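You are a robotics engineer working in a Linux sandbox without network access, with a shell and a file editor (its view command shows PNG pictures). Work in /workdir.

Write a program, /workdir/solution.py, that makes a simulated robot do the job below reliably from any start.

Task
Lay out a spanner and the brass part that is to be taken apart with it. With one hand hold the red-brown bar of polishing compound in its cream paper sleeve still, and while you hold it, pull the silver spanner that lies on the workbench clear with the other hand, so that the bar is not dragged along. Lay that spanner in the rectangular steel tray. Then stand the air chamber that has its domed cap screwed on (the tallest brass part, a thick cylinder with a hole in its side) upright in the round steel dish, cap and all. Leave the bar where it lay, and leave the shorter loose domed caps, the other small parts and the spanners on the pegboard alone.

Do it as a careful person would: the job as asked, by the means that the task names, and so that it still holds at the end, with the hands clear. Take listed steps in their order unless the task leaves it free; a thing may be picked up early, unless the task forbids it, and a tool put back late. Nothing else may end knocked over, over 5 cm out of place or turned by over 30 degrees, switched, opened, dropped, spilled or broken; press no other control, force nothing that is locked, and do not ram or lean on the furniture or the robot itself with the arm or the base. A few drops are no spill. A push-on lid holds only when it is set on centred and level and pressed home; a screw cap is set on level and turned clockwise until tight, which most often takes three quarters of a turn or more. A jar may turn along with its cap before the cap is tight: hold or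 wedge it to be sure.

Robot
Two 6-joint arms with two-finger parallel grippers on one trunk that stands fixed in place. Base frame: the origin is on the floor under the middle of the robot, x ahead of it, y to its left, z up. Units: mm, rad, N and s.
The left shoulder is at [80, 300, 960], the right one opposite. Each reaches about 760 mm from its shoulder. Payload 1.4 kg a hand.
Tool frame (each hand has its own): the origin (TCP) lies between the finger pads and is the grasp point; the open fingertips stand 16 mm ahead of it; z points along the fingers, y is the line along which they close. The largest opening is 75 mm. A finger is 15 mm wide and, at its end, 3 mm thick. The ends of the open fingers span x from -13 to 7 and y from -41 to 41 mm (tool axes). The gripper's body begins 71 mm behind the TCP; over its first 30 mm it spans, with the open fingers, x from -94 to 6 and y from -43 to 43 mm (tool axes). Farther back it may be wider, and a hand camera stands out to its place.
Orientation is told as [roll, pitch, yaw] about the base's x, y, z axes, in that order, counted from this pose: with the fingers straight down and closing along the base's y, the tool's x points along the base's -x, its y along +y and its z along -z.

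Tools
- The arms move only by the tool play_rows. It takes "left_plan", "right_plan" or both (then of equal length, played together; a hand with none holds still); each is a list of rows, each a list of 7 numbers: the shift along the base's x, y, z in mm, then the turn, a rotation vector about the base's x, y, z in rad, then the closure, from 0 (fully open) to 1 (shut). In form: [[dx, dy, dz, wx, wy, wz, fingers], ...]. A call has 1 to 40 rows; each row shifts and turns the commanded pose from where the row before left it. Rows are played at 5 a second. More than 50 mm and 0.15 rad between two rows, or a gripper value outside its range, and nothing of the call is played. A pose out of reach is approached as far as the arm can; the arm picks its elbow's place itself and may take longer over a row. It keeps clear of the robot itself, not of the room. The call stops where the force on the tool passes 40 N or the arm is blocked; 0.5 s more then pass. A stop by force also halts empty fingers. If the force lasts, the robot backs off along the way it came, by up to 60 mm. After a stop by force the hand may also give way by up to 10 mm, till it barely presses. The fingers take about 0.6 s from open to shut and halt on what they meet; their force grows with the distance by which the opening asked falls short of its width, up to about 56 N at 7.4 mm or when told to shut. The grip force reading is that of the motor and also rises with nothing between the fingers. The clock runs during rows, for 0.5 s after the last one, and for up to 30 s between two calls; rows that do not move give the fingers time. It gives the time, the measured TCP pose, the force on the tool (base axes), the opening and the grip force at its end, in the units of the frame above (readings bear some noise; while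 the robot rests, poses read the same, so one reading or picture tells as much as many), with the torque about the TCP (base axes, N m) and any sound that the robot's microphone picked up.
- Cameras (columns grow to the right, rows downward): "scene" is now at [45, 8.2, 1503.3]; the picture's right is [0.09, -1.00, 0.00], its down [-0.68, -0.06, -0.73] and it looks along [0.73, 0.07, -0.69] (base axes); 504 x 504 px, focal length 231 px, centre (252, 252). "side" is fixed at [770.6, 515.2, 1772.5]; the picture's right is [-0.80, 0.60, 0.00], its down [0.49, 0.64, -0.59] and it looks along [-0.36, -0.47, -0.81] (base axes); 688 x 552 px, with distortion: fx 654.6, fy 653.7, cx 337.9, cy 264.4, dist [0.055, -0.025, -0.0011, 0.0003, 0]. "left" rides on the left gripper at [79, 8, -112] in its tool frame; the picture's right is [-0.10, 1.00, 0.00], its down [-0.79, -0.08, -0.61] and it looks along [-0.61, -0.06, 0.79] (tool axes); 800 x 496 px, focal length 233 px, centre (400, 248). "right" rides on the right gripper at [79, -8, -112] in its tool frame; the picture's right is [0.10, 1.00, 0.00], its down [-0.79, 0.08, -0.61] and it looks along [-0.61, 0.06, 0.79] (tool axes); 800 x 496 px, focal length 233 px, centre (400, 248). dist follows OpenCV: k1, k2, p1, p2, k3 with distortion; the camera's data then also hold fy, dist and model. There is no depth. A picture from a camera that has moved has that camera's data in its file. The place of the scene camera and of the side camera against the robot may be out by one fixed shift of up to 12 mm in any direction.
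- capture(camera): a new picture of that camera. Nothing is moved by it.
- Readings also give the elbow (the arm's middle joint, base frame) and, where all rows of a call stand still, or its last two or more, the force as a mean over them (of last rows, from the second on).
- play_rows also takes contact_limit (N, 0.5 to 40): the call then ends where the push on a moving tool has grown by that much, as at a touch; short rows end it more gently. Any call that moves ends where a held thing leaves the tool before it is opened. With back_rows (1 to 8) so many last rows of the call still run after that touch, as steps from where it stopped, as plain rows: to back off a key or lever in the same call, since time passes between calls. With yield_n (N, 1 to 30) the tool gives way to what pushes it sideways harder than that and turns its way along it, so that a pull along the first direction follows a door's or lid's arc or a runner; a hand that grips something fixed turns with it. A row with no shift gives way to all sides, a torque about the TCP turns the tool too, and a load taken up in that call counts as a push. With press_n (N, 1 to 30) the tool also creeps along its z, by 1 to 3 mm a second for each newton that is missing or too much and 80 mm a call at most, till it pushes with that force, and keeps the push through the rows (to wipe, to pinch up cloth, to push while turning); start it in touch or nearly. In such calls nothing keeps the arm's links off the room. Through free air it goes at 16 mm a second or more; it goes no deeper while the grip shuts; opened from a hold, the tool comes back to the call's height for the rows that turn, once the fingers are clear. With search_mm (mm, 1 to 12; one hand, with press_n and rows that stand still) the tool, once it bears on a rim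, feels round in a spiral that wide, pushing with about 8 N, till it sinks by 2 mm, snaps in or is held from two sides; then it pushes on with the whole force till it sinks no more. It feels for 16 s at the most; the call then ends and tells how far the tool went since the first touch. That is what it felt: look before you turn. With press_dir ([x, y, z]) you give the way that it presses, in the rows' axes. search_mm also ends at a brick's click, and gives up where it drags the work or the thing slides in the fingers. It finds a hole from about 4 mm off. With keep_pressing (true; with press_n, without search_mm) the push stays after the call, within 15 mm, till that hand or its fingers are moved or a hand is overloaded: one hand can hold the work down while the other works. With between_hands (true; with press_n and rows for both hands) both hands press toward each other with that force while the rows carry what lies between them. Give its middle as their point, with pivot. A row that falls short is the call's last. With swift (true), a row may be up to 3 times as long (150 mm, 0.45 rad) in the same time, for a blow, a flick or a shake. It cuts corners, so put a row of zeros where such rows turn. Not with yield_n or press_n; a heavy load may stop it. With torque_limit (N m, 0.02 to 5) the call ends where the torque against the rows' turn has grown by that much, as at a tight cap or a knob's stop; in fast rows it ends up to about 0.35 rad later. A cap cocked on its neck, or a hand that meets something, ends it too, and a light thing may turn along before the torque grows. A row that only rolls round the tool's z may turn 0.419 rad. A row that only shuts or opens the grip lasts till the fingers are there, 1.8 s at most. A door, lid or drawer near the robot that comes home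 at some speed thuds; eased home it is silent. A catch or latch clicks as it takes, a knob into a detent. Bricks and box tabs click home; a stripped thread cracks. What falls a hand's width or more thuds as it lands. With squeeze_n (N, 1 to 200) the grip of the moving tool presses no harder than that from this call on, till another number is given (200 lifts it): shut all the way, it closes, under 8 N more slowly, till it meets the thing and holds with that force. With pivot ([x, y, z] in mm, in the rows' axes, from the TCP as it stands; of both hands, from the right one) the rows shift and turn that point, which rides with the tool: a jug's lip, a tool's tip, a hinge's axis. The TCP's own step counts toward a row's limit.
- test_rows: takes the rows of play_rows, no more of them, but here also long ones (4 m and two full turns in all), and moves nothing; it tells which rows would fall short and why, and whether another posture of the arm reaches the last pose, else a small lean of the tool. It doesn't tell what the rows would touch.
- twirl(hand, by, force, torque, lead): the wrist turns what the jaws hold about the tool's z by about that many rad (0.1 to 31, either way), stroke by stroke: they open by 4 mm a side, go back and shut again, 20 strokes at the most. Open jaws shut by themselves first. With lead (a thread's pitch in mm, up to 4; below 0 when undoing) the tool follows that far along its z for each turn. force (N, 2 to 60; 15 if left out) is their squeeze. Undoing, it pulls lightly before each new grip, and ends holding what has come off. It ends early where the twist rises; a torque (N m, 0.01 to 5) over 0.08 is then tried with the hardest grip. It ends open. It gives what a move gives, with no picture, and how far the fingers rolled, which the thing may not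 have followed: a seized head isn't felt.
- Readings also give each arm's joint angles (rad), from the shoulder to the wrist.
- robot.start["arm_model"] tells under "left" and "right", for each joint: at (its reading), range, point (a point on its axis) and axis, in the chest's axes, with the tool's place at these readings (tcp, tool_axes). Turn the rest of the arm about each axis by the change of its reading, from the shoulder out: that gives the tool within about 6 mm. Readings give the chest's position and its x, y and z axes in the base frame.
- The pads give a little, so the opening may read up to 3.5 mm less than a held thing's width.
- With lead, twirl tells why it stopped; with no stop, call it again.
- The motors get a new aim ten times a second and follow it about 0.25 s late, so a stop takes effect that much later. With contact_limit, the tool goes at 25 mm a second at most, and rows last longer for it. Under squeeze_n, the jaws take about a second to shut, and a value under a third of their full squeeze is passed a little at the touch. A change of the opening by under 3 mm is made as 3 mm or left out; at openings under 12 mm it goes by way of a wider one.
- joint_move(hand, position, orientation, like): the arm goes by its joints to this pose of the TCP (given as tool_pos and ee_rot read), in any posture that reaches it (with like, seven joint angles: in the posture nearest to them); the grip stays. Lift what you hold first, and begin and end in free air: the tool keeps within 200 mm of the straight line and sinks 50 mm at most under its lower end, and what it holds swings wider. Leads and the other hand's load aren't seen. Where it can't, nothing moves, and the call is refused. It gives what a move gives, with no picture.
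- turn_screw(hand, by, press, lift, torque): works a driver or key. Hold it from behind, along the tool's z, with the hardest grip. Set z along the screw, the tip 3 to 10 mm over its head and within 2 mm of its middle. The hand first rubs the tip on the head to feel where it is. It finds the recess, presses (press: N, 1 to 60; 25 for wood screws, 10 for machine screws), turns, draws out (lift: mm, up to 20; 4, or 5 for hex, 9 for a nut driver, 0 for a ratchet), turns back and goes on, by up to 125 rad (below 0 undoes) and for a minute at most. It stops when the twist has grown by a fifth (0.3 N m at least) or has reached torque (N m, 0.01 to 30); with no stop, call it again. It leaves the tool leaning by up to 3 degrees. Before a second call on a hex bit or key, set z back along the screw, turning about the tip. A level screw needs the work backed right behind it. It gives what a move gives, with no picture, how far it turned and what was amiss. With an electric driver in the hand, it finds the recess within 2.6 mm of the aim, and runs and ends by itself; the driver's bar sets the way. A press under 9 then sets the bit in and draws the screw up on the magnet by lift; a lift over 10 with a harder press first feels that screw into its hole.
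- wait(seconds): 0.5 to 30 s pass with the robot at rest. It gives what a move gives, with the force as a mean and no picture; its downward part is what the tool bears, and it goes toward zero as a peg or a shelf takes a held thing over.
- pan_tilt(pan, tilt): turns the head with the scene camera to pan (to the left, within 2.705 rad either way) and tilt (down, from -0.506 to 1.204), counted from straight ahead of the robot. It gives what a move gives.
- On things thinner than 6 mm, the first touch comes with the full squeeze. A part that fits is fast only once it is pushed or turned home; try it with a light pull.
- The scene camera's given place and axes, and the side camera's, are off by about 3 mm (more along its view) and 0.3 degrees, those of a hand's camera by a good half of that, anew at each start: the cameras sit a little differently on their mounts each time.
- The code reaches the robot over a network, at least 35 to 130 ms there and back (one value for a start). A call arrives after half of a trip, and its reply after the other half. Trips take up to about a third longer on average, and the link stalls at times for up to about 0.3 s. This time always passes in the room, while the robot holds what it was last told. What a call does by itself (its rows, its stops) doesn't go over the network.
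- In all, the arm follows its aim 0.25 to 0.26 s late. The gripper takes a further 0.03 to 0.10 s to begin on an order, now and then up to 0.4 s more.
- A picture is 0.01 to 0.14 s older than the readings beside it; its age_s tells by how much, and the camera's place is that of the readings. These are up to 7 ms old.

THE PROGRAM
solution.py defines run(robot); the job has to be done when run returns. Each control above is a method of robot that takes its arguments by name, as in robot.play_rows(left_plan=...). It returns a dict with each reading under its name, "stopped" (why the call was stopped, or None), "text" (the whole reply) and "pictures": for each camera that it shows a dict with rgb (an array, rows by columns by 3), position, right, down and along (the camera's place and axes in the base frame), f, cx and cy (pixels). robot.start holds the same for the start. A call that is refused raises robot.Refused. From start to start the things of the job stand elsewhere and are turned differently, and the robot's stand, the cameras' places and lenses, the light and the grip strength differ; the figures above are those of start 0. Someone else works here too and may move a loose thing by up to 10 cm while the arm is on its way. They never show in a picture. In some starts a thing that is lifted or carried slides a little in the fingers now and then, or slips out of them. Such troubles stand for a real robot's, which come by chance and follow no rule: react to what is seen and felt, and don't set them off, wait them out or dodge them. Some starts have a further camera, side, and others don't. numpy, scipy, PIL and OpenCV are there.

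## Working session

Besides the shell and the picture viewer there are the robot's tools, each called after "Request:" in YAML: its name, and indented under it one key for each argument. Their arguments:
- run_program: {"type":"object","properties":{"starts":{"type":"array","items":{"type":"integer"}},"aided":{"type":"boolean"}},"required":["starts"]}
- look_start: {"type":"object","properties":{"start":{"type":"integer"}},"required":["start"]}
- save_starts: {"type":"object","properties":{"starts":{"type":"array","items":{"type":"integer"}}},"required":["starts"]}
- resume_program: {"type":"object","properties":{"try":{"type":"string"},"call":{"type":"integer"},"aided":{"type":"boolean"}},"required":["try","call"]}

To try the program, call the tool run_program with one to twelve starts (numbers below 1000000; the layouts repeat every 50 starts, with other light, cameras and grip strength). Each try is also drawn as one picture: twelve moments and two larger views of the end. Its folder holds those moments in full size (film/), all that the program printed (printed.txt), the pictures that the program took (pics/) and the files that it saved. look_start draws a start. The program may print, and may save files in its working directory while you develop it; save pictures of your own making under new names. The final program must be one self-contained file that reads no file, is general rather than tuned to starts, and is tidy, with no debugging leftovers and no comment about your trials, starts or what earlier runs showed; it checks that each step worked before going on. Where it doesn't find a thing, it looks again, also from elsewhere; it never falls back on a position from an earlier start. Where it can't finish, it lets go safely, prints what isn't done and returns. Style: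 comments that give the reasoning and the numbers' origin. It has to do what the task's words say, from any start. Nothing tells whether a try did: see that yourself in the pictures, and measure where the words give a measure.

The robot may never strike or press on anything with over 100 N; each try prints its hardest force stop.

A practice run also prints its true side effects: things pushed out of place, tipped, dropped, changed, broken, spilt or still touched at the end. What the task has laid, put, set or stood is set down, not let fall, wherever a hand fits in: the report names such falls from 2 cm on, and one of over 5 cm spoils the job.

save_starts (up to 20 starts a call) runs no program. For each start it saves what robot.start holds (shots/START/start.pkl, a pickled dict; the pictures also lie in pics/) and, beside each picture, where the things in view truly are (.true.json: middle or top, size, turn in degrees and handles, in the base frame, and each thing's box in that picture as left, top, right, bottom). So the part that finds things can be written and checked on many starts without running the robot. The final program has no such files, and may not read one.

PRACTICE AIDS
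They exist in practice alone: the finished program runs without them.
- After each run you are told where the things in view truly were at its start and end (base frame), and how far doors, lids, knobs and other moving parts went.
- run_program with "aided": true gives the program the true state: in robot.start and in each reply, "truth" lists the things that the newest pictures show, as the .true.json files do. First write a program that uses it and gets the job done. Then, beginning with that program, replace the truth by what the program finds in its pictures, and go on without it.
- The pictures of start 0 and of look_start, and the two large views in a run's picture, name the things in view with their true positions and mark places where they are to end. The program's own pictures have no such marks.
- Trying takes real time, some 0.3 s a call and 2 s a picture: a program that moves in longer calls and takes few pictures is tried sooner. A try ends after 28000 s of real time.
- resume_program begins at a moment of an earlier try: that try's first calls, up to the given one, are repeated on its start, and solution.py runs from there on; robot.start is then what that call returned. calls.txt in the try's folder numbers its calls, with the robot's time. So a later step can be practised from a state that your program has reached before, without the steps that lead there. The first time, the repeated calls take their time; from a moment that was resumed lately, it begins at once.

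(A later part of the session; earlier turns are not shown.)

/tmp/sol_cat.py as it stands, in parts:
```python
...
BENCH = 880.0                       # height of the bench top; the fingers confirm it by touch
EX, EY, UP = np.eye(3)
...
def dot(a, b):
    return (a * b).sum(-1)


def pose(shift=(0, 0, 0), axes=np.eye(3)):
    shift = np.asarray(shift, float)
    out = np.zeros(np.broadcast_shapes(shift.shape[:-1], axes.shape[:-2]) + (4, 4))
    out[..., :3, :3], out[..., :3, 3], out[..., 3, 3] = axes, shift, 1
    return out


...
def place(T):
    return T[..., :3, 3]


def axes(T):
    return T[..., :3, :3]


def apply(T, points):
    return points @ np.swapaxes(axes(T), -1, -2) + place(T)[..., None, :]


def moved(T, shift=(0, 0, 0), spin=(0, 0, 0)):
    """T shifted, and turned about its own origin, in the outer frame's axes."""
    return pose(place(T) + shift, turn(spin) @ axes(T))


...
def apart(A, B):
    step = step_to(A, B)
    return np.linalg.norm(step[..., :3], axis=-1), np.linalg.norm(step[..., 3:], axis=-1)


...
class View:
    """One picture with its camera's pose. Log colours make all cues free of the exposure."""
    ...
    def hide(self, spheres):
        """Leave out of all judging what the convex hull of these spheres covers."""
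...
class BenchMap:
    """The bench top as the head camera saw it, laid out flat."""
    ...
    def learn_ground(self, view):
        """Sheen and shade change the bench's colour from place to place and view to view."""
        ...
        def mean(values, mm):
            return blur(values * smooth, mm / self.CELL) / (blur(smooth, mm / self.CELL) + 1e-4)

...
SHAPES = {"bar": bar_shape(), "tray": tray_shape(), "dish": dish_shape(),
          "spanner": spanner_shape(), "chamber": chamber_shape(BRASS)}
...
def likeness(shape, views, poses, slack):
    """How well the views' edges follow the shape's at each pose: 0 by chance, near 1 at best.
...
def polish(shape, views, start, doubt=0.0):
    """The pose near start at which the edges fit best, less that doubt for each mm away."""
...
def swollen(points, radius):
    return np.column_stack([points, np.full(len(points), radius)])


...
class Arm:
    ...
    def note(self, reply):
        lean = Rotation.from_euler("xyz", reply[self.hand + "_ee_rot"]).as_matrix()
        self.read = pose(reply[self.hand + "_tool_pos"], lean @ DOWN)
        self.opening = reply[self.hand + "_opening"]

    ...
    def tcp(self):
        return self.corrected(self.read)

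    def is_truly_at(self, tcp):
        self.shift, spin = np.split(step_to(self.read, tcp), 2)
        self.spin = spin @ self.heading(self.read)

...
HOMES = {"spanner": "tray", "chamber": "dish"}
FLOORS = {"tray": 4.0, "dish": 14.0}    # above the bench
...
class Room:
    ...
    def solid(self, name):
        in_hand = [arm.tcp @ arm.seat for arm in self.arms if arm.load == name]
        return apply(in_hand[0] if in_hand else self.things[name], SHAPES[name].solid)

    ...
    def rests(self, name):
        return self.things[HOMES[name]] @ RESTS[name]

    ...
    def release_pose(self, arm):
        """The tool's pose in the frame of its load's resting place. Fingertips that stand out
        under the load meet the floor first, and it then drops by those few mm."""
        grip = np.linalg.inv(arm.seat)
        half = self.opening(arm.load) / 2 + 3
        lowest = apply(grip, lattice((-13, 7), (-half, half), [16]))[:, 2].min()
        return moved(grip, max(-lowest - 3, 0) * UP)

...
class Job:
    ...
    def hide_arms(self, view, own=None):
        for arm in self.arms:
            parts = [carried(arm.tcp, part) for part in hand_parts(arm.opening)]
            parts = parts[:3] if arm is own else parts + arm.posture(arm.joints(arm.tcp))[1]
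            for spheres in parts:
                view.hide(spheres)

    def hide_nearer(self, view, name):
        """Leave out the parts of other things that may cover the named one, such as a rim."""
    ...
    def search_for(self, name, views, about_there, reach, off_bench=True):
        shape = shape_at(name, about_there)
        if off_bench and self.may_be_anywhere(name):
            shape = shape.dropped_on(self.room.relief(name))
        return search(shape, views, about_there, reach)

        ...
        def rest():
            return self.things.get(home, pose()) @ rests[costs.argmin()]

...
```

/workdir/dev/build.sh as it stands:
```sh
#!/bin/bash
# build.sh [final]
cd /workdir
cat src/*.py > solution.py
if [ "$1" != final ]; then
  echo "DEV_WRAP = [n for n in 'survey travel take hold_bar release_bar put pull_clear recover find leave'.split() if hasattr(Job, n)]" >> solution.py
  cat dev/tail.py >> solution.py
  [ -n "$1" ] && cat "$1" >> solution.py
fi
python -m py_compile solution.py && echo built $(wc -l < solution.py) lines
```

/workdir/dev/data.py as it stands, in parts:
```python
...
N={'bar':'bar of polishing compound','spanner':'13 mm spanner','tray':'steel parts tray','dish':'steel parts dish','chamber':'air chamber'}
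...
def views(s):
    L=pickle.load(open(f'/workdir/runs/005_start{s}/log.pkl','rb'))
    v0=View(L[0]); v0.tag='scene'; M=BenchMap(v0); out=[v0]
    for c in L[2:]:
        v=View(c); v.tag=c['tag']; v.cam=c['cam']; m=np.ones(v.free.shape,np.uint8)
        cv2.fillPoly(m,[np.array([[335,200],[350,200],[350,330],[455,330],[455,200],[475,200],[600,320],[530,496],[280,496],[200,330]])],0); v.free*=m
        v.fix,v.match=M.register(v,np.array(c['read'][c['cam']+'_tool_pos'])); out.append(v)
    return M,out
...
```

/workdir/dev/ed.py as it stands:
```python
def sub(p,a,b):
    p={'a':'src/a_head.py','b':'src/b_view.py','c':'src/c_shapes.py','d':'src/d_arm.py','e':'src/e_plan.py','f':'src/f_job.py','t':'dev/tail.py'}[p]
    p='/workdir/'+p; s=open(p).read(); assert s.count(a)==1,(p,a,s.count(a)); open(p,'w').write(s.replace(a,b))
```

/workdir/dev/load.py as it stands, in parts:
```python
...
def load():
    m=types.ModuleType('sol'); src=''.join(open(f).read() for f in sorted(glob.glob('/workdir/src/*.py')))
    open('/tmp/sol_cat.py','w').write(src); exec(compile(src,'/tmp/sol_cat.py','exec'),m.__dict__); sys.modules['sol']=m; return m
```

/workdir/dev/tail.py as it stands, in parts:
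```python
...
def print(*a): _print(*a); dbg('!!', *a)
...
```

```bash
cd /workdir/dev && cat > e_tmp.py <<'E'
import pickle,numpy as np
np.set_printoptions(precision=1,suppress=True,linewidth=200)
O=pickle.load(open('/tmp/trayz.pkl','rb'))
for home in ('tray','dish'):
    for doubt in (1,0.02,0.01,0.005,0.002,0):
        E=np.array([r[(r[:,1]-doubt*abs(r[:,0])).argmax()] for _,_,h,r in O if h==home]); xy=np.hypot(E[:,2],E[:,3])
        print(home,len(E),doubt,'xy',np.percentile(xy,[50,75,90,95,98]),'z',np.percentile(E[:,4],[2,10,50,90,98]),'dz',np.percentile(E[:,0],[2,10,50,90,98]))
for d,n,h,r in O:
    b=r[(r[:,1]-.005*abs(r[:,0])).argmax()]; z=r[8]
    if h=='tray' and (abs(b[0])>4 or np.hypot(*z[2:4])>6): print(d,n,'%.2f'%z[1],z[2:],b[0],'%.2f'%b[1],b[2:])
E
python e_tmp.py
```

```text
tray 108 1 xy [ 2.4  3.7  8.  12.4 17. ] z [-4.2 -3.4 -1.   1.3  6.7] dz [0. 0. 0. 0. 0.]
tray 108 0.02 xy [ 2.4  3.8  6.8  9.3 12.7] z [-5.3 -2.8 -0.4  1.5  3.4] dz [-5.8 -1.5  0.   1.5  3. ]
tray 108 0.01 xy [ 2.4  4.   6.7  8.1 12.7] z [-3.9 -2.1 -0.1  1.8  3.2] dz [-6.  -1.5  0.   3.   3. ]
tray 108 0.005 xy [ 2.6  4.   6.7  8.1 12.7] z [-3.9 -2.1 -0.   2.6  3.5] dz [-6.  -1.5  1.5  3.   4.5]
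tray 108 0.002 xy [ 2.5  4.2  6.7  8.1 11.5] z [-5.3 -2.1 -0.1  2.7  3.5] dz [-7.3 -1.5  1.5  3.   4.5]
tray 108 0 xy [ 2.6  4.2  6.7  8.1 11.5] z [-5.5 -2.3 -0.1  2.7  3.5] dz [-7.5 -1.5  1.5  3.   4.5]
dish 94 1 xy [1.8 2.8 3.7 5.6 7.6] z [-5.4 -2.5 -0.9  1.1  4.9] dz [0. 0. 0. 0. 0.]
dish 94 0.02 xy [1.7 2.4 3.4 3.8 4.8] z [-3.2 -1.5  0.4  1.9  2.9] dz [-3.4  0.   1.5  3.   4.5]
dish 94 0.01 xy [1.7 2.5 3.7 4.6 5.8] z [-3.  -1.5  0.6  2.1  4.1] dz [-6.  -1.   1.5  3.   4.5]
dish 94 0.005 xy [1.7 2.5 3.7 4.6 5.6] z [-3.  -1.   0.7  2.2  4.1] dz [-6.  -1.   1.5  3.   4.5]
dish 94 0.002 xy [1.7 2.6 3.7 4.6 5.4] z [-3.  -1.   0.6  2.5  4.1] dz [-6.  -1.5  1.5  3.   4.5]
dish 94 0 xy [1.7 2.6 3.6 4.3 5.8] z [-3.  -1.2  0.6  2.6  4.1] dz [-6.6 -1.5  1.5  4.5  4.9]
s/013_start10 47 0.59 [-4.5 -8.  -2.3] 3.0 0.63 [-4.7 -9.2  0.7]
s/013_start10 51 0.51 [ 3.4  8.2 -3.8] 1.5 0.57 [ 2.8  6.7 -2.3]
s/014_start57 43 0.57 [ 1.5 -0.5 -3.2] 6.0 0.70 [-1.  -2.6  2.8]
s/022_start28 45 0.62 [-0.2  0.6 -1.4] 4.5 0.68 [-1.1 -0.5  3.1]
/024_start207 64 0.51 [ 0.8 -1.8 -3.5] 4.5 0.73 [-1.1 -1.4  1. ]
/025_start209 127 0.67 [-12.8  -1.4   0.2] 0.0 0.67 [-12.8  -1.4   0.2]
/025_start214 181 0.62 [ 1.9 -2.4 -1.6] 4.5 0.69 [ 1.5 -1.5  2.9]
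/025_start214 185 0.61 [ 2.  -2.3 -1.8] 4.5 0.67 [ 0.8 -2.7  2.7]
/026_start210 103 0.61 [-1.8 -8.   0.7] 0.0 0.61 [-1.8 -8.   0.7]
/026_start210 121 0.65 [-33.2  -4.1   3.7] 0.0 0.65 [-33.2  -4.1   3.7]
/026_start210 126 0.42 [ 24.7 -44.1   0.7] 0.0 0.42 [ 24.7 -44.1   0.7]
/028_start204 63 0.45 [-10.    0.4   7.8] -7.5 0.71 [-3.9 -0.7  0.3]
/028_start204 67 0.52 [-13.5   4.2   6.8] -6.0 0.69 [-5.2  1.2  0.8]
/028_start204 83 0.44 [-16.4   4.5  10.7] -7.5 0.66 [-7.2  1.9  3.2]
/028_start204 86 0.49 [-16.1   5.    6.6] -6.0 0.67 [-6.3  1.2  0.6]
/028_start221 95 0.77 [-2.2  7.7  0.9] 0.0 0.77 [-2.2  7.7  0.9]
/028_start221 101 0.74 [-4.1 10.8  3.6] 0.0 0.74 [-4.1 10.8  3.6]
```

```bash
cd /workdir/dev && cat > e_tmp.py <<'E'
from ed import sub
sub('f','''        self.bench.learn_ground(view)
        return view

    def measure_seat''','''        for home in set(FLOORS) - self.lost:
            if apart(arm.tcp, self.things[home])[0] < 150:
                self.gauge_height(arm, view, home)
        self.bench.learn_ground(view)
        return view

    def gauge_height(self, arm, view, home):
        """Close over the tray or the dish, so little bench shows that the hand's height may come
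        out 10 mm wrong. The size at which the rim shows tells it to 3 mm."""
        shape, before = SHAPES[home], self.things[home]
        sight = place(before @ pose(shape.middle)) - place(view.camera)
        tries = [polish(shape, [view], moved(before, sight * rise / sight[2]))
                 for rise in range(-12, 13, 2)]
        best = max(tries, key=lambda s: s.edges - 0.015 * abs(place(s.pose)[2] - BENCH))
        # A rim fits by 0.6 or more. If it doesn't, it is hidden or has been moved.
        if best.edges > 0.5 and apart(before, best.pose)[0] < 20:
            error = (BENCH - place(best.pose)[2]) * UP
            self.things[home], view.camera = moved(best.pose, error), moved(view.camera, error)
            arm.is_truly_at(moved(arm.tcp, error))

    def measure_seat''')
sub('e','''    costs = 3 + (tilt / 40) ** 2 + ((pitch - 25) / 40) ** 2
''','''    # Fingers that point the way of the stroke dig into the bench and jam.
    ahead = np.maximum(-side * tool[:, 1, 2], 0)
    costs = 3 + (tilt / 40) ** 2 + ((pitch - 25) / 40) ** 2 + (ahead / 0.15) ** 2
''')
E
python e_tmp.py; cat load.py; cat > t_rest.py <<'E'
# post-descent and after-release views: home gauge, load's rise, flat fit and rivals
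from data import *
import re,sys
np.set_printoptions(precision=1,suppress=True,linewidth=200)
for d in sorted(sum([glob.glob('/workdir/runs/'+p+'*') for p in sys.argv[2:]],[])):
    if not glob.glob(d+'/views.pkl') or not glob.glob(d+'/calls.pkl'): continue
    L=[l for l in open(d+'/log.txt').read().split('\n') if not l.startswith('   #')]; want=[]
    for i,l in enumerate(L[:-3]):
        m=re.match(r'  view #(\d+) (\w) .* load (\w+) .* true',L[i+1])
        if '(until -15)' in l and m and m[3]==sys.argv[1] and re.match('  look (tray|dish)',L[i-1]):
            k=re.match(r'  view #(\d+)',L[i+2]); want.append((int(re.match(r'  view #(\d+)',L[i-2])[1]),int(m[1]),k and int(k[1]),m[2],m[3]))
    if not want: continue
    C=pickle.load(open(d+'/calls.pkl','rb')); V={v['n']:v for v in pickle.load(open(d+'/views.pkl','rb'))}
    def true(n,name):
        for i in range(n,-1,-1):
            for t in C[i][2].get('truth') or []:
                if t['name']==N[name]: return np.array(t['centre'])
    class R: start=C[0][2]
    for n0,n1,n2,h,load in want:
        job=Job(R()); job.lost=set(); job.touched={load}; home=HOMES[load]; arm=job.arms[h=='r']; job.things[home]=V[n0]['found'][0]; s='%s %d'%(d[-12:],n1)
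        for n in (n1,n2):
            if n not in V: continue
            arm.note(C[n][2] if 'left_opening' in C[n][2] else C[n-1][2]); arm.is_truly_at(V[n]['tcp'])
            v=View(next(iter(C[n][2]['pictures'].values()))); v.camera=V[n]['camera']
            if n==n1: arm.load=load; arm.seat=np.linalg.inv(arm.tcp)@V[n]['held'][1]; v.hide(swollen(job.room.solid(load),0))
            job.hide_arms(v,arm); z=place(arm.tcp)[2]; job.gauge_height(arm,v,home)
            s+=' | e%.2f dz%+.0f'%(likeness(SHAPES[home],[v],job.things[home][None],.25)[0],place(arm.tcp)[2]-z)
            if n==n1:
                T=arm.tcp@arm.seat; rests=job.room.rests(load); rest=rests[apart(T,rests)[1].argmin()]; tg=rest@job.room.release_pose(arm)@arm.seat
                rise=(apply(T,SHAPES[load].solid)-apply(tg,SHAPES[load].solid))[:,2]
                s+=' rise mid %.1f max %.1f true z %.0f'%(rise.mean(),rise.max(),true(n,load)[2])
                job.things[load]=moved(rest,(place(T)-place(rest))*(1,1,0)); arm.load=None
            else:
                sc=next(c[2] for c in C if c[0]=='capture'); B=BenchMap(View(sc['pictures']['scene'])); B.learn_ground(v)
                job.hide_nearer(v,load); S=SHAPES[load]; b=job.things[load]; cr=lambda s:s.edges+s.score/2
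                f=polish(S,[v],b,doubt=.005); r=max(job.search_for(load,[v],b,(25,25)),key=cr)
                s+=' flat %.2f %s rival %.2f %s t%.0f true %s'%(cr(f),place(np.linalg.inv(rest)@f.pose)[:2],cr(r),place(np.linalg.inv(rest)@r.pose),np.degrees(np.arccos(min(r.pose[2,2],1))),(true(n,load)-true(n,home))@axes(rest))
        print(s,flush=True)
E
export OMP_NUM_THREADS=1 OPENBLAS_NUM_THREADS=1; (python t_rest.py spanner 01 > /tmp/r1.txt 2>&1 & python t_rest.py spanner 02 > /tmp/r2.txt 2>&1; wait); cat /tmp/r1.txt /tmp/r2.txt
```

```text
import glob, sys, types
def load():
    m=types.ModuleType('sol'); src=''.join(open(f).read() for f in sorted(glob.glob('/workdir/src/*.py')))
    open('/tmp/sol_cat.py','w').write(src); exec(compile(src,'/tmp/sol_cat.py','exec'),m.__dict__); sys.modules['sol']=m; return m
Traceback (most recent call last):
  File "/workdir/dev/t_rest.py", line 26, in <module>
    job.hide_arms(v,arm); z=place(arm.tcp)[2]; job.gauge_height(arm,v,home)
                                               ~~~~~~~~~~~~~~~~^^^^^^^^^^^^
  File "/tmp/sol_cat.py", line 1401, in gauge_height
    tries = [polish(shape, [view], moved(before, sight * rise / sight[2]))
             ~~~~~~^^^^^^^^^^^^^^^^^^^^^^^^^^^^^^^^^^^^^^^^^^^^^^^^^^^^^^^
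  File "/tmp/sol_cat.py", line 652, in polish
    return Sighting(best[0], edges, edges * colour_fit(shape, views, best)[0])
                                            ~~~~~~~~~~^^^^^^^^^^^^^^^^^^^^
  File "/tmp/sol_cat.py", line 611, in colour_fit
    right, shown = np.sum([patch_fit(view, shape.facing(poses, place(view.camera)), *patch)
                           ~~~~~~~~~^^^^^^^^^^^^^^^^^^^^^^^^^^^^^^^^^^^^^^^^^^^^^^^^^^^^^^^
  File "/tmp/sol_cat.py", line 598, in patch_fit
    ground = sample(view.ground, BenchMap.cell_of(place(poses)))
  File "/tmp/sol_cat.py", line 124, in sample
    values = cv2.remap(image, folded, None, cv2.INTER_LINEAR).reshape((-1,) + image.shape[2:])
             ~~~~~~~~~^^^^^^^^^^^^^^^^^^^^^^^^^^^^^^^^^^^^^^^
cv2.error: OpenCV(4.12.0) /io/opencv/modules/imgproc/src/imgwarp.cpp:694: error: (-215:Assertion failed) !ssize.empty() in function 'remapBilinear'

Traceback (most recent call last):
  File "/workdir/dev/t_rest.py", line 26, in <module>
    job.hide_arms(v,arm); z=place(arm.tcp)[2]; job.gauge_height(arm,v,home)
                                               ~~~~~~~~~~~~~~~~^^^^^^^^^^^^
  File "/tmp/sol_cat.py", line 1401, in gauge_height
    tries = [polish(shape, [view], moved(before, sight * rise / sight[2]))
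             ~~~~~~^^^^^^^^^^^^^^^^^^^^^^^^^^^^^^^^^^^^^^^^^^^^^^^^^^^^^^^
  File "/tmp/sol_cat.py", line 652, in polish
    return Sighting(best[0], edges, edges * colour_fit(shape, views, best)[0])
                                            ~~~~~~~~~~^^^^^^^^^^^^^^^^^^^^
  File "/tmp/sol_cat.py", line 611, in colour_fit
    right, shown = np.sum([patch_fit(view, shape.facing(poses, place(view.camera)), *patch)
                           ~~~~~~~~~^^^^^^^^^^^^^^^^^^^^^^^^^^^^^^^^^^^^^^^^^^^^^^^^^^^^^^^
  File "/tmp/sol_cat.py", line 598, in patch_fit
    ground = sample(view.ground, BenchMap.cell_of(place(poses)))
  File "/tmp/sol_cat.py", line 124, in sample
    values = cv2.remap(image, folded, None, cv2.INTER_LINEAR).reshape((-1,) + image.shape[2:])
             ~~~~~~~~~^^^^^^^^^^^^^^^^^^^^^^^^^^^^^^^^^^^^^^^
cv2.error: OpenCV(4.12.0) /io/opencv/modules/imgproc/src/imgwarp.cpp:694: error: (-215:Assertion failed) !ssize.empty() in function 'remapBilinear'
```

```bash
cd /workdir/dev && cat > e_tmp.py <<'E'
from ed import sub
sub('f','''        for home in set(FLOORS) - self.lost:
            if apart(arm.tcp, self.things[home])[0] < 150:
                self.gauge_height(arm, view, home)
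        self.bench.learn_ground(view)
''','''        self.bench.learn_ground(view)
        for home in FLOORS:
            if home not in self.lost and apart(arm.tcp, self.things[home])[0] < 130:
                self.gauge_height(arm, view, home)
''')
E
python e_tmp.py; sed -i "s/v.camera=V\[n\]\['camera'\]$/v.camera=V[n]['camera']; v.ground=np.zeros((760,350,3),np.float32)/" t_rest.py
export OMP_NUM_THREADS=1 OPENBLAS_NUM_THREADS=1; (python t_rest.py spanner 01 > /tmp/r1.txt 2>&1 & python t_rest.py spanner 02 > /tmp/r2.txt 2>&1; wait); cat /tmp/r1.txt /tmp/r2.txt | sed 's/  */ /g; s/_start/ /; s/rise //; s/true //g'
```

```text
/012 12 97 | e0.64 dz+0 mid 3.2 max 3.4 z 889 | e0.65 dz+0 flat 0.87 [-5.3 -0.6] rival 0.87 [-5.7 -0.5 -0.3] t0 [-3.6 -0.3 -3. ]
s/013 0 57 | e0.31 dz+0 mid 2.7 max 3.3 z 888 | e0.60 dz-2 flat 0.65 [ 7.6 -1.9] rival 0.65 [ 6.8 -2. -0.3] t0 [ 0.7 0.7 -3. ]
/013 10 59 | e0.54 dz+0 mid 11.2 max 18.6 z 897
/013 10 80 | e0.56 dz-2 mid -1.6 max 0.3 z 888 | e0.62 dz-2 flat 0.66 [-3.9 0.8] rival 0.69 [-1.6 0.5 -0.3] t0 [-3. 0.2 -3. ]
/013 17 95 | e0.60 dz+0 mid 0.1 max 1.9 z 888 | e0.64 dz-2 flat 0.56 [-11.2 -1.5] rival 0.62 [-13.9 -2.5 9.6] t7 [ 1.9 1.2 -3. ]
/013 23 83 | e0.66 dz+0 mid 0.2 max 0.7 z 888 | e0.71 dz-2 flat 0.91 [ 1.8 -1.4] rival 0.92 [10.9 -0.9 1.3] t1 [ 0.6 0.8 -3. ]
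/014 51 85 | e0.59 dz+0 mid 0.7 max 2.4 z 888 | e0.57 dz-2 flat 0.54 [-1.5 -2.5] rival 0.62 [-15.5 -1.8 9.6] t7 [-0.2 -1.4 -3. ]
/014 54 104 | e0.60 dz+0 mid -0.2 max 0.8 z 888 | e0.63 dz+0 flat 0.73 [0.5 1.4] rival 0.74 [ 0.3 1.2 -0.3] t0 [-0.2 2.2 -3. ]
/014 55 75 | e0.62 dz+0 mid -5.3 max -3.5 z 888 | e0.64 dz+0 flat 0.61 [0.1 6.1] rival 0.65 [-10.1 4.8 -0.3] t0 [ 0.1 2.2 -3. ]
/014 57 54 | e0.61 dz+0 mid 1.6 max 1.7 z 888 | e0.65 dz-4 flat 0.78 [4. 1.3] rival 0.79 [ 3.8 1.3 -0.3] t0 [-0. 1.4 -3. ]
/014 61 74 | e0.27 dz+0 mid 2.6 max 5.2 z 888 | e0.61 dz-4 flat 0.67 [-0.7 0.2] rival 0.67 [-0.9 0.1 -0.3] t0 [-4.1 -0. -3. ]
/016 14 61 | e0.72 dz+0 mid -0.6 max 0.2 z 888 | e0.68 dz+0 flat 0.78 [-1. -0.6] rival 0.78 [-1.2 -0.7 -0.3] t0 [ 0. 0. -3.]
/016 15 57 | e0.63 dz+0 mid -1.1 max -0.6 z 888 | e0.69 dz-4 flat 0.60 [-1.2 2.3] rival 0.63 [-13. 2. 1.3] t1 [ 1.4 0.2 -3. ]
/016 52 56 | e0.68 dz+0 mid 0.4 max 1.6 z 888 | e0.68 dz+2 flat 0.55 [-1. -0.7] rival 0.58 [-16. -0.6 9.5] t7 [ 0. 0. -3.]
/016 58 56 | e0.56 dz-2 mid -5.3 max -3.6 z 888 | e0.60 dz-4 flat 0.32 [-17.7 1.4] rival 0.68 [ 2.3 1.6 -0.3] t0 [ 1.1 1.9 -3. ]
017 102 64 | e0.63 dz+0 mid 1.8 max 2.0 z 888 | e0.59 dz+0 flat 0.53 [-3.5 0.4] rival 0.54 [-20.6 -0.7 9.5] t7 [ 0.3 -1. -3. ]
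/017 18 60 | e0.59 dz-2 mid -3.0 max -2.2 z 888 | e0.61 dz-4 flat 0.72 [3. 0.6] rival 0.73 [ 2.8 0.6 -0.3] t0 [-0.3 3.2 -3. ]
/017 56 84 | e0.57 dz-2 mid -2.5 max -2.0 z 888 | e0.30 dz+0 flat 0.76 [-0.4 4.4] rival 0.76 [-0.6 4.4 -0.3] t0 [ 0.2 1.4 -3. ]
/017 66 60 | e0.37 dz+0 mid -0.3 max 2.0 z 888 | e0.52 dz+0 flat 0.55 [-13.5 12.9] rival 0.46 [-19.7 -13.7 8.9] t6 [-2.8 0.2 -3. ]
/020 19 55 | e0.68 dz-2 mid -2.0 max -1.7 z 888 | e0.70 dz-2 flat 0.92 [-2. 0.2] rival 0.94 [-2.2 0.4 -0.3] t0 [-0.2 1.4 -3. ]
/020 21 54 | e0.71 dz-2 mid -0.8 max -0.3 z 888 | e0.67 dz+0 flat 0.81 [-2.5 0.2] rival 0.81 [-2.8 0.2 -0.3] t0 [ 0.9 -0.3 -3. ]
/020 53 58 | e0.66 dz-2 mid -3.0 max -2.0 z 888 | e0.64 dz+0 flat 0.72 [-1.1 -0.5] rival 0.73 [-1.2 -0.4 -0.3] t0 [ 1. -0.3 -3. ]
/022 22 89 | e0.52 dz+0 mid 1.2 max 3.7 z 888 | e0.65 dz-2 flat 0.62 [ 2.2 -3. ] rival 0.55 [17.9 -1.3 8.8] t6 [-0.4 0.9 -3. ]
/022 24 60 | e0.72 dz+0 mid 0.3 max 1.0 z 888 | e0.69 dz+0 flat 0.85 [-2.7 -0.3] rival 0.86 [-2.8 -0.3 -0.3] t0 [ 0. 0. -3.]
/022 25 61 | e0.27 dz+0 mid 1.7 max 5.8 z 888 | e0.59 dz+0 flat 0.65 [ 8.5 -1.6] rival 0.66 [ 8.9 -1.7 -0.3] t0 [-0.4 -2.2 -3. ]
/022 26 65 | e0.60 dz+0 mid -3.4 max -1.1 z 888 | e0.58 dz-2 flat 0.32 [-19.9 -1.5] rival 0.76 [-0.2 -1.8 -0.3] t0 [ 1.8 2.2 -3. ]
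/022 27 85 | e0.62 dz+0 mid 0.5 max 0.6 z 888 | e0.66 dz+0 flat 0.85 [-5.6 0.2] rival 0.85 [-5.8 0.2 -0.3] t0 [-3. 0.4 -3. ]
/022 28 59 | e0.67 dz+0 mid -0.7 max 0.0 z 888 | e0.64 dz-2 flat 0.64 [-1.4 -2.9] rival 0.64 [-1.2 -2.9 -0.3] t0 [-0.6 -0.8 -3. ]
023 200 64 | e0.51 dz-2 mid 0.5 max 1.1 z 888 | e0.51 dz-2 flat 0.73 [-1.9 -4.8] rival 0.69 [-1.2 -4.9 -0.3] t0 [ 0.7 0.7 -3. ]
023 202 57 | e0.65 dz+0 mid 3.7 max 6.6 z 888 | e0.63 dz+0 flat 0.55 [ 0.8 -1. ] rival 0.56 [-8.2 -0.8 1.3] t1 [ 1. 0.3 -3. ]
023 212 108 | e0.64 dz-2 mid 0.1 max 0.4 z 888 | e0.67 dz-4 flat 0.70 [ 4.8 -2.8] rival 0.69 [ 3.9 -2.9 -0.3] t0 [-0.3 -1.4 -3. ]
023 217 99 | e0.54 dz-2 mid 0.3 max 1.0 z 888 | e0.56 dz-2 flat 0.49 [2.4 0.9] rival 0.54 [-12. -1.2 9.6] t7 [ 0.9 1.1 -3. ]
024 207 75 | e0.63 dz-2 mid -0.8 max 0.0 z 888 | e0.66 dz-4 flat 0.74 [1.2 0.7] rival 0.74 [ 1. 0.6 -0.3] t0 [ 0.7 2.1 -3. ]
025 209 140 | e0.63 dz+0 mid 2.1 max 3.2 z 888 | e0.63 dz+0 flat 0.90 [-1.7 -1.5] rival 0.90 [-2. -1.5 -0.3] t0 [-1. 0. -3.]
025 211 99 | e0.63 dz+0 mid 0.6 max 0.7 z 888 | e0.63 dz-2 flat 0.72 [ 0.5 -1.6] rival 0.72 [-0.2 -1.8 -0.3] t0 [ 0.2 -1. -3. ]
025 214 193 | e0.60 dz+0 mid -0.4 max 1.6 z 888 | e0.65 dz+0 flat 0.77 [-0.9 -2.5] rival 0.77 [-1.2 -2.5 -0.3] t0 [ 1.1 0.9 -3. ]
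026 210 91 | e0.61 dz-2 mid -5.9 max 19.4 z 888
026 210 112 | e0.57 dz+0 mid 13.6 max 24.6 z 898
026 210 194 | e0.62 dz+0 mid 2.7 max 3.7 z 894 | e0.70 dz-2 flat 0.85 [0.8 1.2] rival 0.87 [ 0.6 1. -0.3] t0 [ 0.2 2. -3. ]
026 223 83 | e0.72 dz+0 mid 2.1 max 2.4 z 888 | e0.70 dz+0 flat 0.80 [2.5 0.4] rival 0.73 [-0.4 0.2 -0.3] t0 [ 1.4 0.1 -3. ]
026 250 165 | e0.57 dz+0 mid -1.1 max -0.2 z 888 | e0.59 dz-2 flat 0.63 [4.9 1.2] rival 0.63 [ 4.3 1.2 -0.3] t0 [ 2. 2.2 -3. ]
026 260 100 | e0.58 dz+0 mid 1.0 max 3.4 z 888 | e0.55 dz-2 flat 0.66 [0.4 1.7] rival 0.37 [-38.9 12.7 17.7] t0 [-4. 0.4 -3. ]
027 209 90 | e0.62 dz+0 mid -0.2 max 0.2 z 891 | e0.70 dz+0 flat 0.85 [-1.1 1.5] rival 0.86 [-1.3 1.4 -0.3] t0 [ 1. 1. -3.]
027 213 95 | e0.67 dz+0 mid 3.5 max 5.7 z 892 | e0.73 dz-2 flat 0.65 [-3.3 -1.1] rival 0.65 [-8.2 -1.3 0.5] t0 [-0.4 -1.4 -3. ]
028 204 75 | e0.56 dz+4 mid 4.3 max 16.3 z 898
028 204 96 | e0.59 dz+4 mid 8.5 max 8.8 z 898 | e0.66 dz+4 flat 0.66 [9.9 4.9] rival 0.71 [10.7 5.3 9.5] t7 [14. 8.1 7. ]
028 210 107 | e0.61 dz+0 mid -0.8 max -0.1 z 888 | e0.60 dz+0 flat 0.80 [-2.1 -0.3] rival 0.80 [-2.4 -0.3 -0.3] t0 [ 0.9 0.4 -3. ]
028 214 80 | e0.70 dz-2 mid -1.8 max -0.7 z 888 | e0.64 dz+0 flat 0.69 [-5. -2.1] rival 0.69 [-5.4 -2.2 -0.3] t0 [-1.2 -2.6 -3. ]
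028 218 80 | e0.56 dz+0 mid 1.7 max 2.0 z 894 | e0.61 dz+0 flat 0.85 [-7.1 3.7] rival 0.86 [-7.7 3.7 -0.3] t0 [-0.4 2. -3. ]
028 219 158 | e0.71 dz+0 mid 0.3 max 1.2 z 888 | e0.68 dz+0 flat 0.85 [-0.6 0.1] rival 0.85 [-1. 0.2 -0.3] t0 [ 0.2 1. -3. ]
028 221 111 | e0.65 dz+0 mid 8.3 max 11.2 z 897
028 221 168 | e0.75 dz+0 mid 1.4 max 1.5 z 888 | e0.71 dz+0 flat 0.69 [-1.2 0.2] rival 0.69 [-1.1 0.1 -0.3] t0 [-1.1 0.9 -3. ]
```

```bash
cd /workdir/dev && export OMP_NUM_THREADS=1 OPENBLAS_NUM_THREADS=1; (python t_rest.py chamber 01 > /tmp/r1.txt 2>&1 & python t_rest.py chamber 02 > /tmp/r2.txt 2>&1; wait); cat /tmp/r1.txt /tmp/r2.txt | sed 's/  */ /g; s/_start/ /; s/rise //; s/true //g; s/ rival.*//'
```

```text
/012 12 136 | e0.20 dz+0 mid 0.9 max 1.1 z 916 | e0.52 dz-2 flat 0.62 [-3. -3.5]
s/013 0 102 | e0.50 dz+2 mid 0.5 max 0.7 z 915 | e0.56 dz-2 flat 0.64 [-4.9 -0.9]
/013 10 120 | e0.59 dz-2 mid -2.5 max -2.4 z 916 | e0.63 dz-4 flat 0.77 [-1.4 1.8]
/013 17 132 | e0.64 dz+6 mid 0.8 max 1.1 z 915 | e0.56 dz+0 flat 0.60 [-4.1 -6. ]
/013 23 130 | e0.48 dz+0 mid -0.5 max -0.2 z 915 | e0.60 dz-2 flat 0.76 [-1.7 0.3]
/014 51 128 | e0.54 dz+0 mid 3.4 max 3.8 z 915 | e0.57 dz-2 flat 0.59 [1.3 8.2]
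/014 54 147 | e0.60 dz+0 mid 0.2 max 0.4 z 915 | e0.66 dz+0 flat 0.70 [ 0.3 -3. ]
/014 55 122 | e0.42 dz+0 mid 1.9 max 2.1 z 915 | e0.55 dz-4 flat 0.60 [1.1 3.2]
/014 57 97 | e0.53 dz-2 mid 1.8 max 2.0 z 915 | e0.61 dz-4 flat 0.61 [9.1 7.6]
/014 61 119 | e0.59 dz+0 mid 2.1 max 2.2 z 915 | e0.54 dz+0 flat 0.54 [4.3 3.2]
/016 14 106 | e0.54 dz-2 mid 1.5 max 2.1 z 915 | e0.62 dz-4 flat 0.71 [8.2 1.4]
/016 15 99 | e0.27 dz+0 mid 2.5 max 2.9 z 915 | e0.55 dz-2 flat 0.62 [ 5. -2.9]
/016 52 99 | e0.64 dz+0 mid 0.9 max 1.2 z 915 | e0.66 dz-4 flat 0.65 [1. 1.8]
/016 58 98 | e0.35 dz+0 mid 0.7 max 0.9 z 915 | e0.55 dz-2 flat 0.61 [-0.8 -2.1]
017 102 107 | e0.62 dz+0 mid -0.7 max -0.3 z 915 | e0.64 dz-2 flat 0.69 [0.8 3.3]
/017 18 102 | e0.51 dz+0 mid -0.7 max -0.5 z 915 | e0.62 dz-4 flat 0.71 [ 2.8 -0.6]
/017 56 127 | e0.60 dz-2 mid -0.0 max 0.5 z 915 | e0.57 dz-2 flat 0.78 [1.6 7.5]
/017 66 103 | e0.33 dz+0 mid 3.0 max 3.4 z 916 | e0.59 dz-4 flat 0.60 [1.4 1.4]
018 109 42 | e0.58 dz+0 mid 1.3 max 1.6 z 915 | e0.60 dz-2 flat 0.67 [-0.5 0.7]
/018 13 45 | e0.50 dz+0 mid -0.0 max 0.4 z 915 | e0.30 dz+0 flat 0.69 [ 4.1 -5.5]
/018 23 46 | e0.52 dz+2 mid 0.6 max 0.9 z 915 | e0.53 dz+0 flat 0.60 [ 2.4 -4.2]
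/018 54 42 | e0.63 dz+0 mid 1.1 max 1.3 z 915 | e0.71 dz-2 flat 0.65 [ 2.5 -1.3]
/018 56 41 | e0.58 dz-2 mid 1.7 max 2.0 z 915 | e0.54 dz+0 flat 0.68 [ 8.9 17.2]
/020 19 99 | e0.66 dz-2 mid -0.2 max -0.1 z 915 | e0.64 dz-6 flat 0.73 [-1.7 0.9]
/020 21 101 | e0.65 dz+2 mid 0.6 max 0.6 z 915 | e0.56 dz-2 flat 0.41 [ 2. -5.8]
/020 53 102 | e0.38 dz+0 mid -0.0 max 0.4 z 915 | e0.56 dz+0 flat 0.61 [3.6 5.2]
021 169 67 | e0.31 dz+0 mid 0.9 max 1.0 z 915 | e0.40 dz+0 flat 0.59 [ 7.1 -0.9]
021 170 71 | e0.79 dz-6 mid -1.5 max -1.2 z 916 | e0.65 dz-4 flat 0.77 [2.4 0.7]
021 171 68 | e0.57 dz-2 mid 1.0 max 1.6 z 915 | e0.53 dz-4 flat 0.64 [9.7 6. ]
021 172 91 | e0.81 dz-4 mid -3.7 max -3.1 z 916 | e0.79 dz-6 flat 0.67 [ 1.3 -2.3]
021 174 64 | e0.64 dz-2 mid -0.8 max -0.5 z 915 | e0.68 dz-4 flat 0.76 [ 3.5 -1.5]
021 175 111 | e0.43 dz+0 mid 1.8 max 2.1 z 915 | e0.59 dz-2 flat 0.71 [2.1 3.3]
/022 22 136 | e0.41 dz+0 mid 1.2 max 1.5 z 915 | e0.57 dz-2 flat 0.70 [ 3. -3.]
/022 24 102 | e0.59 dz-2 mid 0.5 max 0.9 z 915 | e0.66 dz-6 flat 0.74 [-2. -0.]
/022 25 129 | e0.52 dz-2 mid -1.1 max -0.9 z 915 | e0.53 dz-2 flat 0.55 [ 5.3 -6.1]
/022 26 109 | e0.62 dz+0 mid 1.5 max 1.7 z 916 | e0.61 dz-2 flat 0.65 [ 1.1 -2.2]
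/022 27 127 | e0.52 dz+0 mid 0.8 max 1.2 z 915 | e0.60 dz-4 flat 0.63 [ 3.6 -0.4]
/022 28 102 | e0.50 dz+2 mid 1.2 max 1.5 z 915 | e0.54 dz-2 flat 0.71 [-1.8 4.1]
023 200 112 | e0.26 dz+0 mid -1.3 max -1.1 z 916 | e0.21 dz+0 flat 0.60 [5.7 0.6]
023 202 97 | e0.66 dz+0 mid 3.9 max 4.2 z 915 | e0.63 dz-2 flat 0.76 [2.4 0.5]
023 212 148 | e0.50 dz+0 mid 0.3 max 0.4 z 915 | e0.57 dz-2 flat 0.64 [5. 1.2]
023 217 139 | e0.62 dz-2 mid -0.2 max -0.0 z 915 | e0.55 dz+0 flat 0.62 [ 3.3 -3.3]
024 207 121 | e0.09 dz+0 mid -5.7 max -5.5 z 915 | e0.53 dz+2 flat 0.56 [-5.6 -1.2]
026 210 235 | e0.58 dz+0 mid 4.4 max 5.2 z 915 | e0.57 dz-2 flat 0.63 [ 1.1 -3.4]
026 223 131 | e0.54 dz+0 mid 1.5 max 1.7 z 915 | e0.58 dz-2 flat 0.69 [-8.8 0.1]
026 250 209 | e0.27 dz+0 mid 0.7 max 1.0 z 915 | e0.54 dz-2 flat 0.53 [-0.6 2.3]
026 260 146 | e0.52 dz+0 mid 4.1 max 5.3 z 915 | e0.59 dz-2 flat 0.63 [ 1.2 -1.5]
```

```bash
cd /workdir/dev && cat > e_tmp.py <<'E'
from ed import sub
sub('f','''    Heights are known to about 5 mm, while a rim would keep it up by 18 at least."""
    rise = apply(T, SHAPES[name].solid) - apply(rest, SHAPES[name].solid)
    return (rise[:, 2].max() < 10 and dot(T[2, :3], rest[2, :3]) > np.cos(0.2)
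''','''    Heights are known to about 4 mm, while a rim would keep one end up by 18 at least."""
    rise = (apply(T, SHAPES[name].solid) - apply(rest, SHAPES[name].solid))[:, 2]
    return (rise.mean() < 6.5 and rise.max() < 10 and dot(T[2, :3], rest[2, :3]) > np.cos(0.2)
''')
E
python e_tmp.py; cd ..; export OMP_NUM_THREADS=1 OPENBLAS_NUM_THREADS=1; dev/build.sh dev/x_3.py
```

```text
built 1944 lines
```

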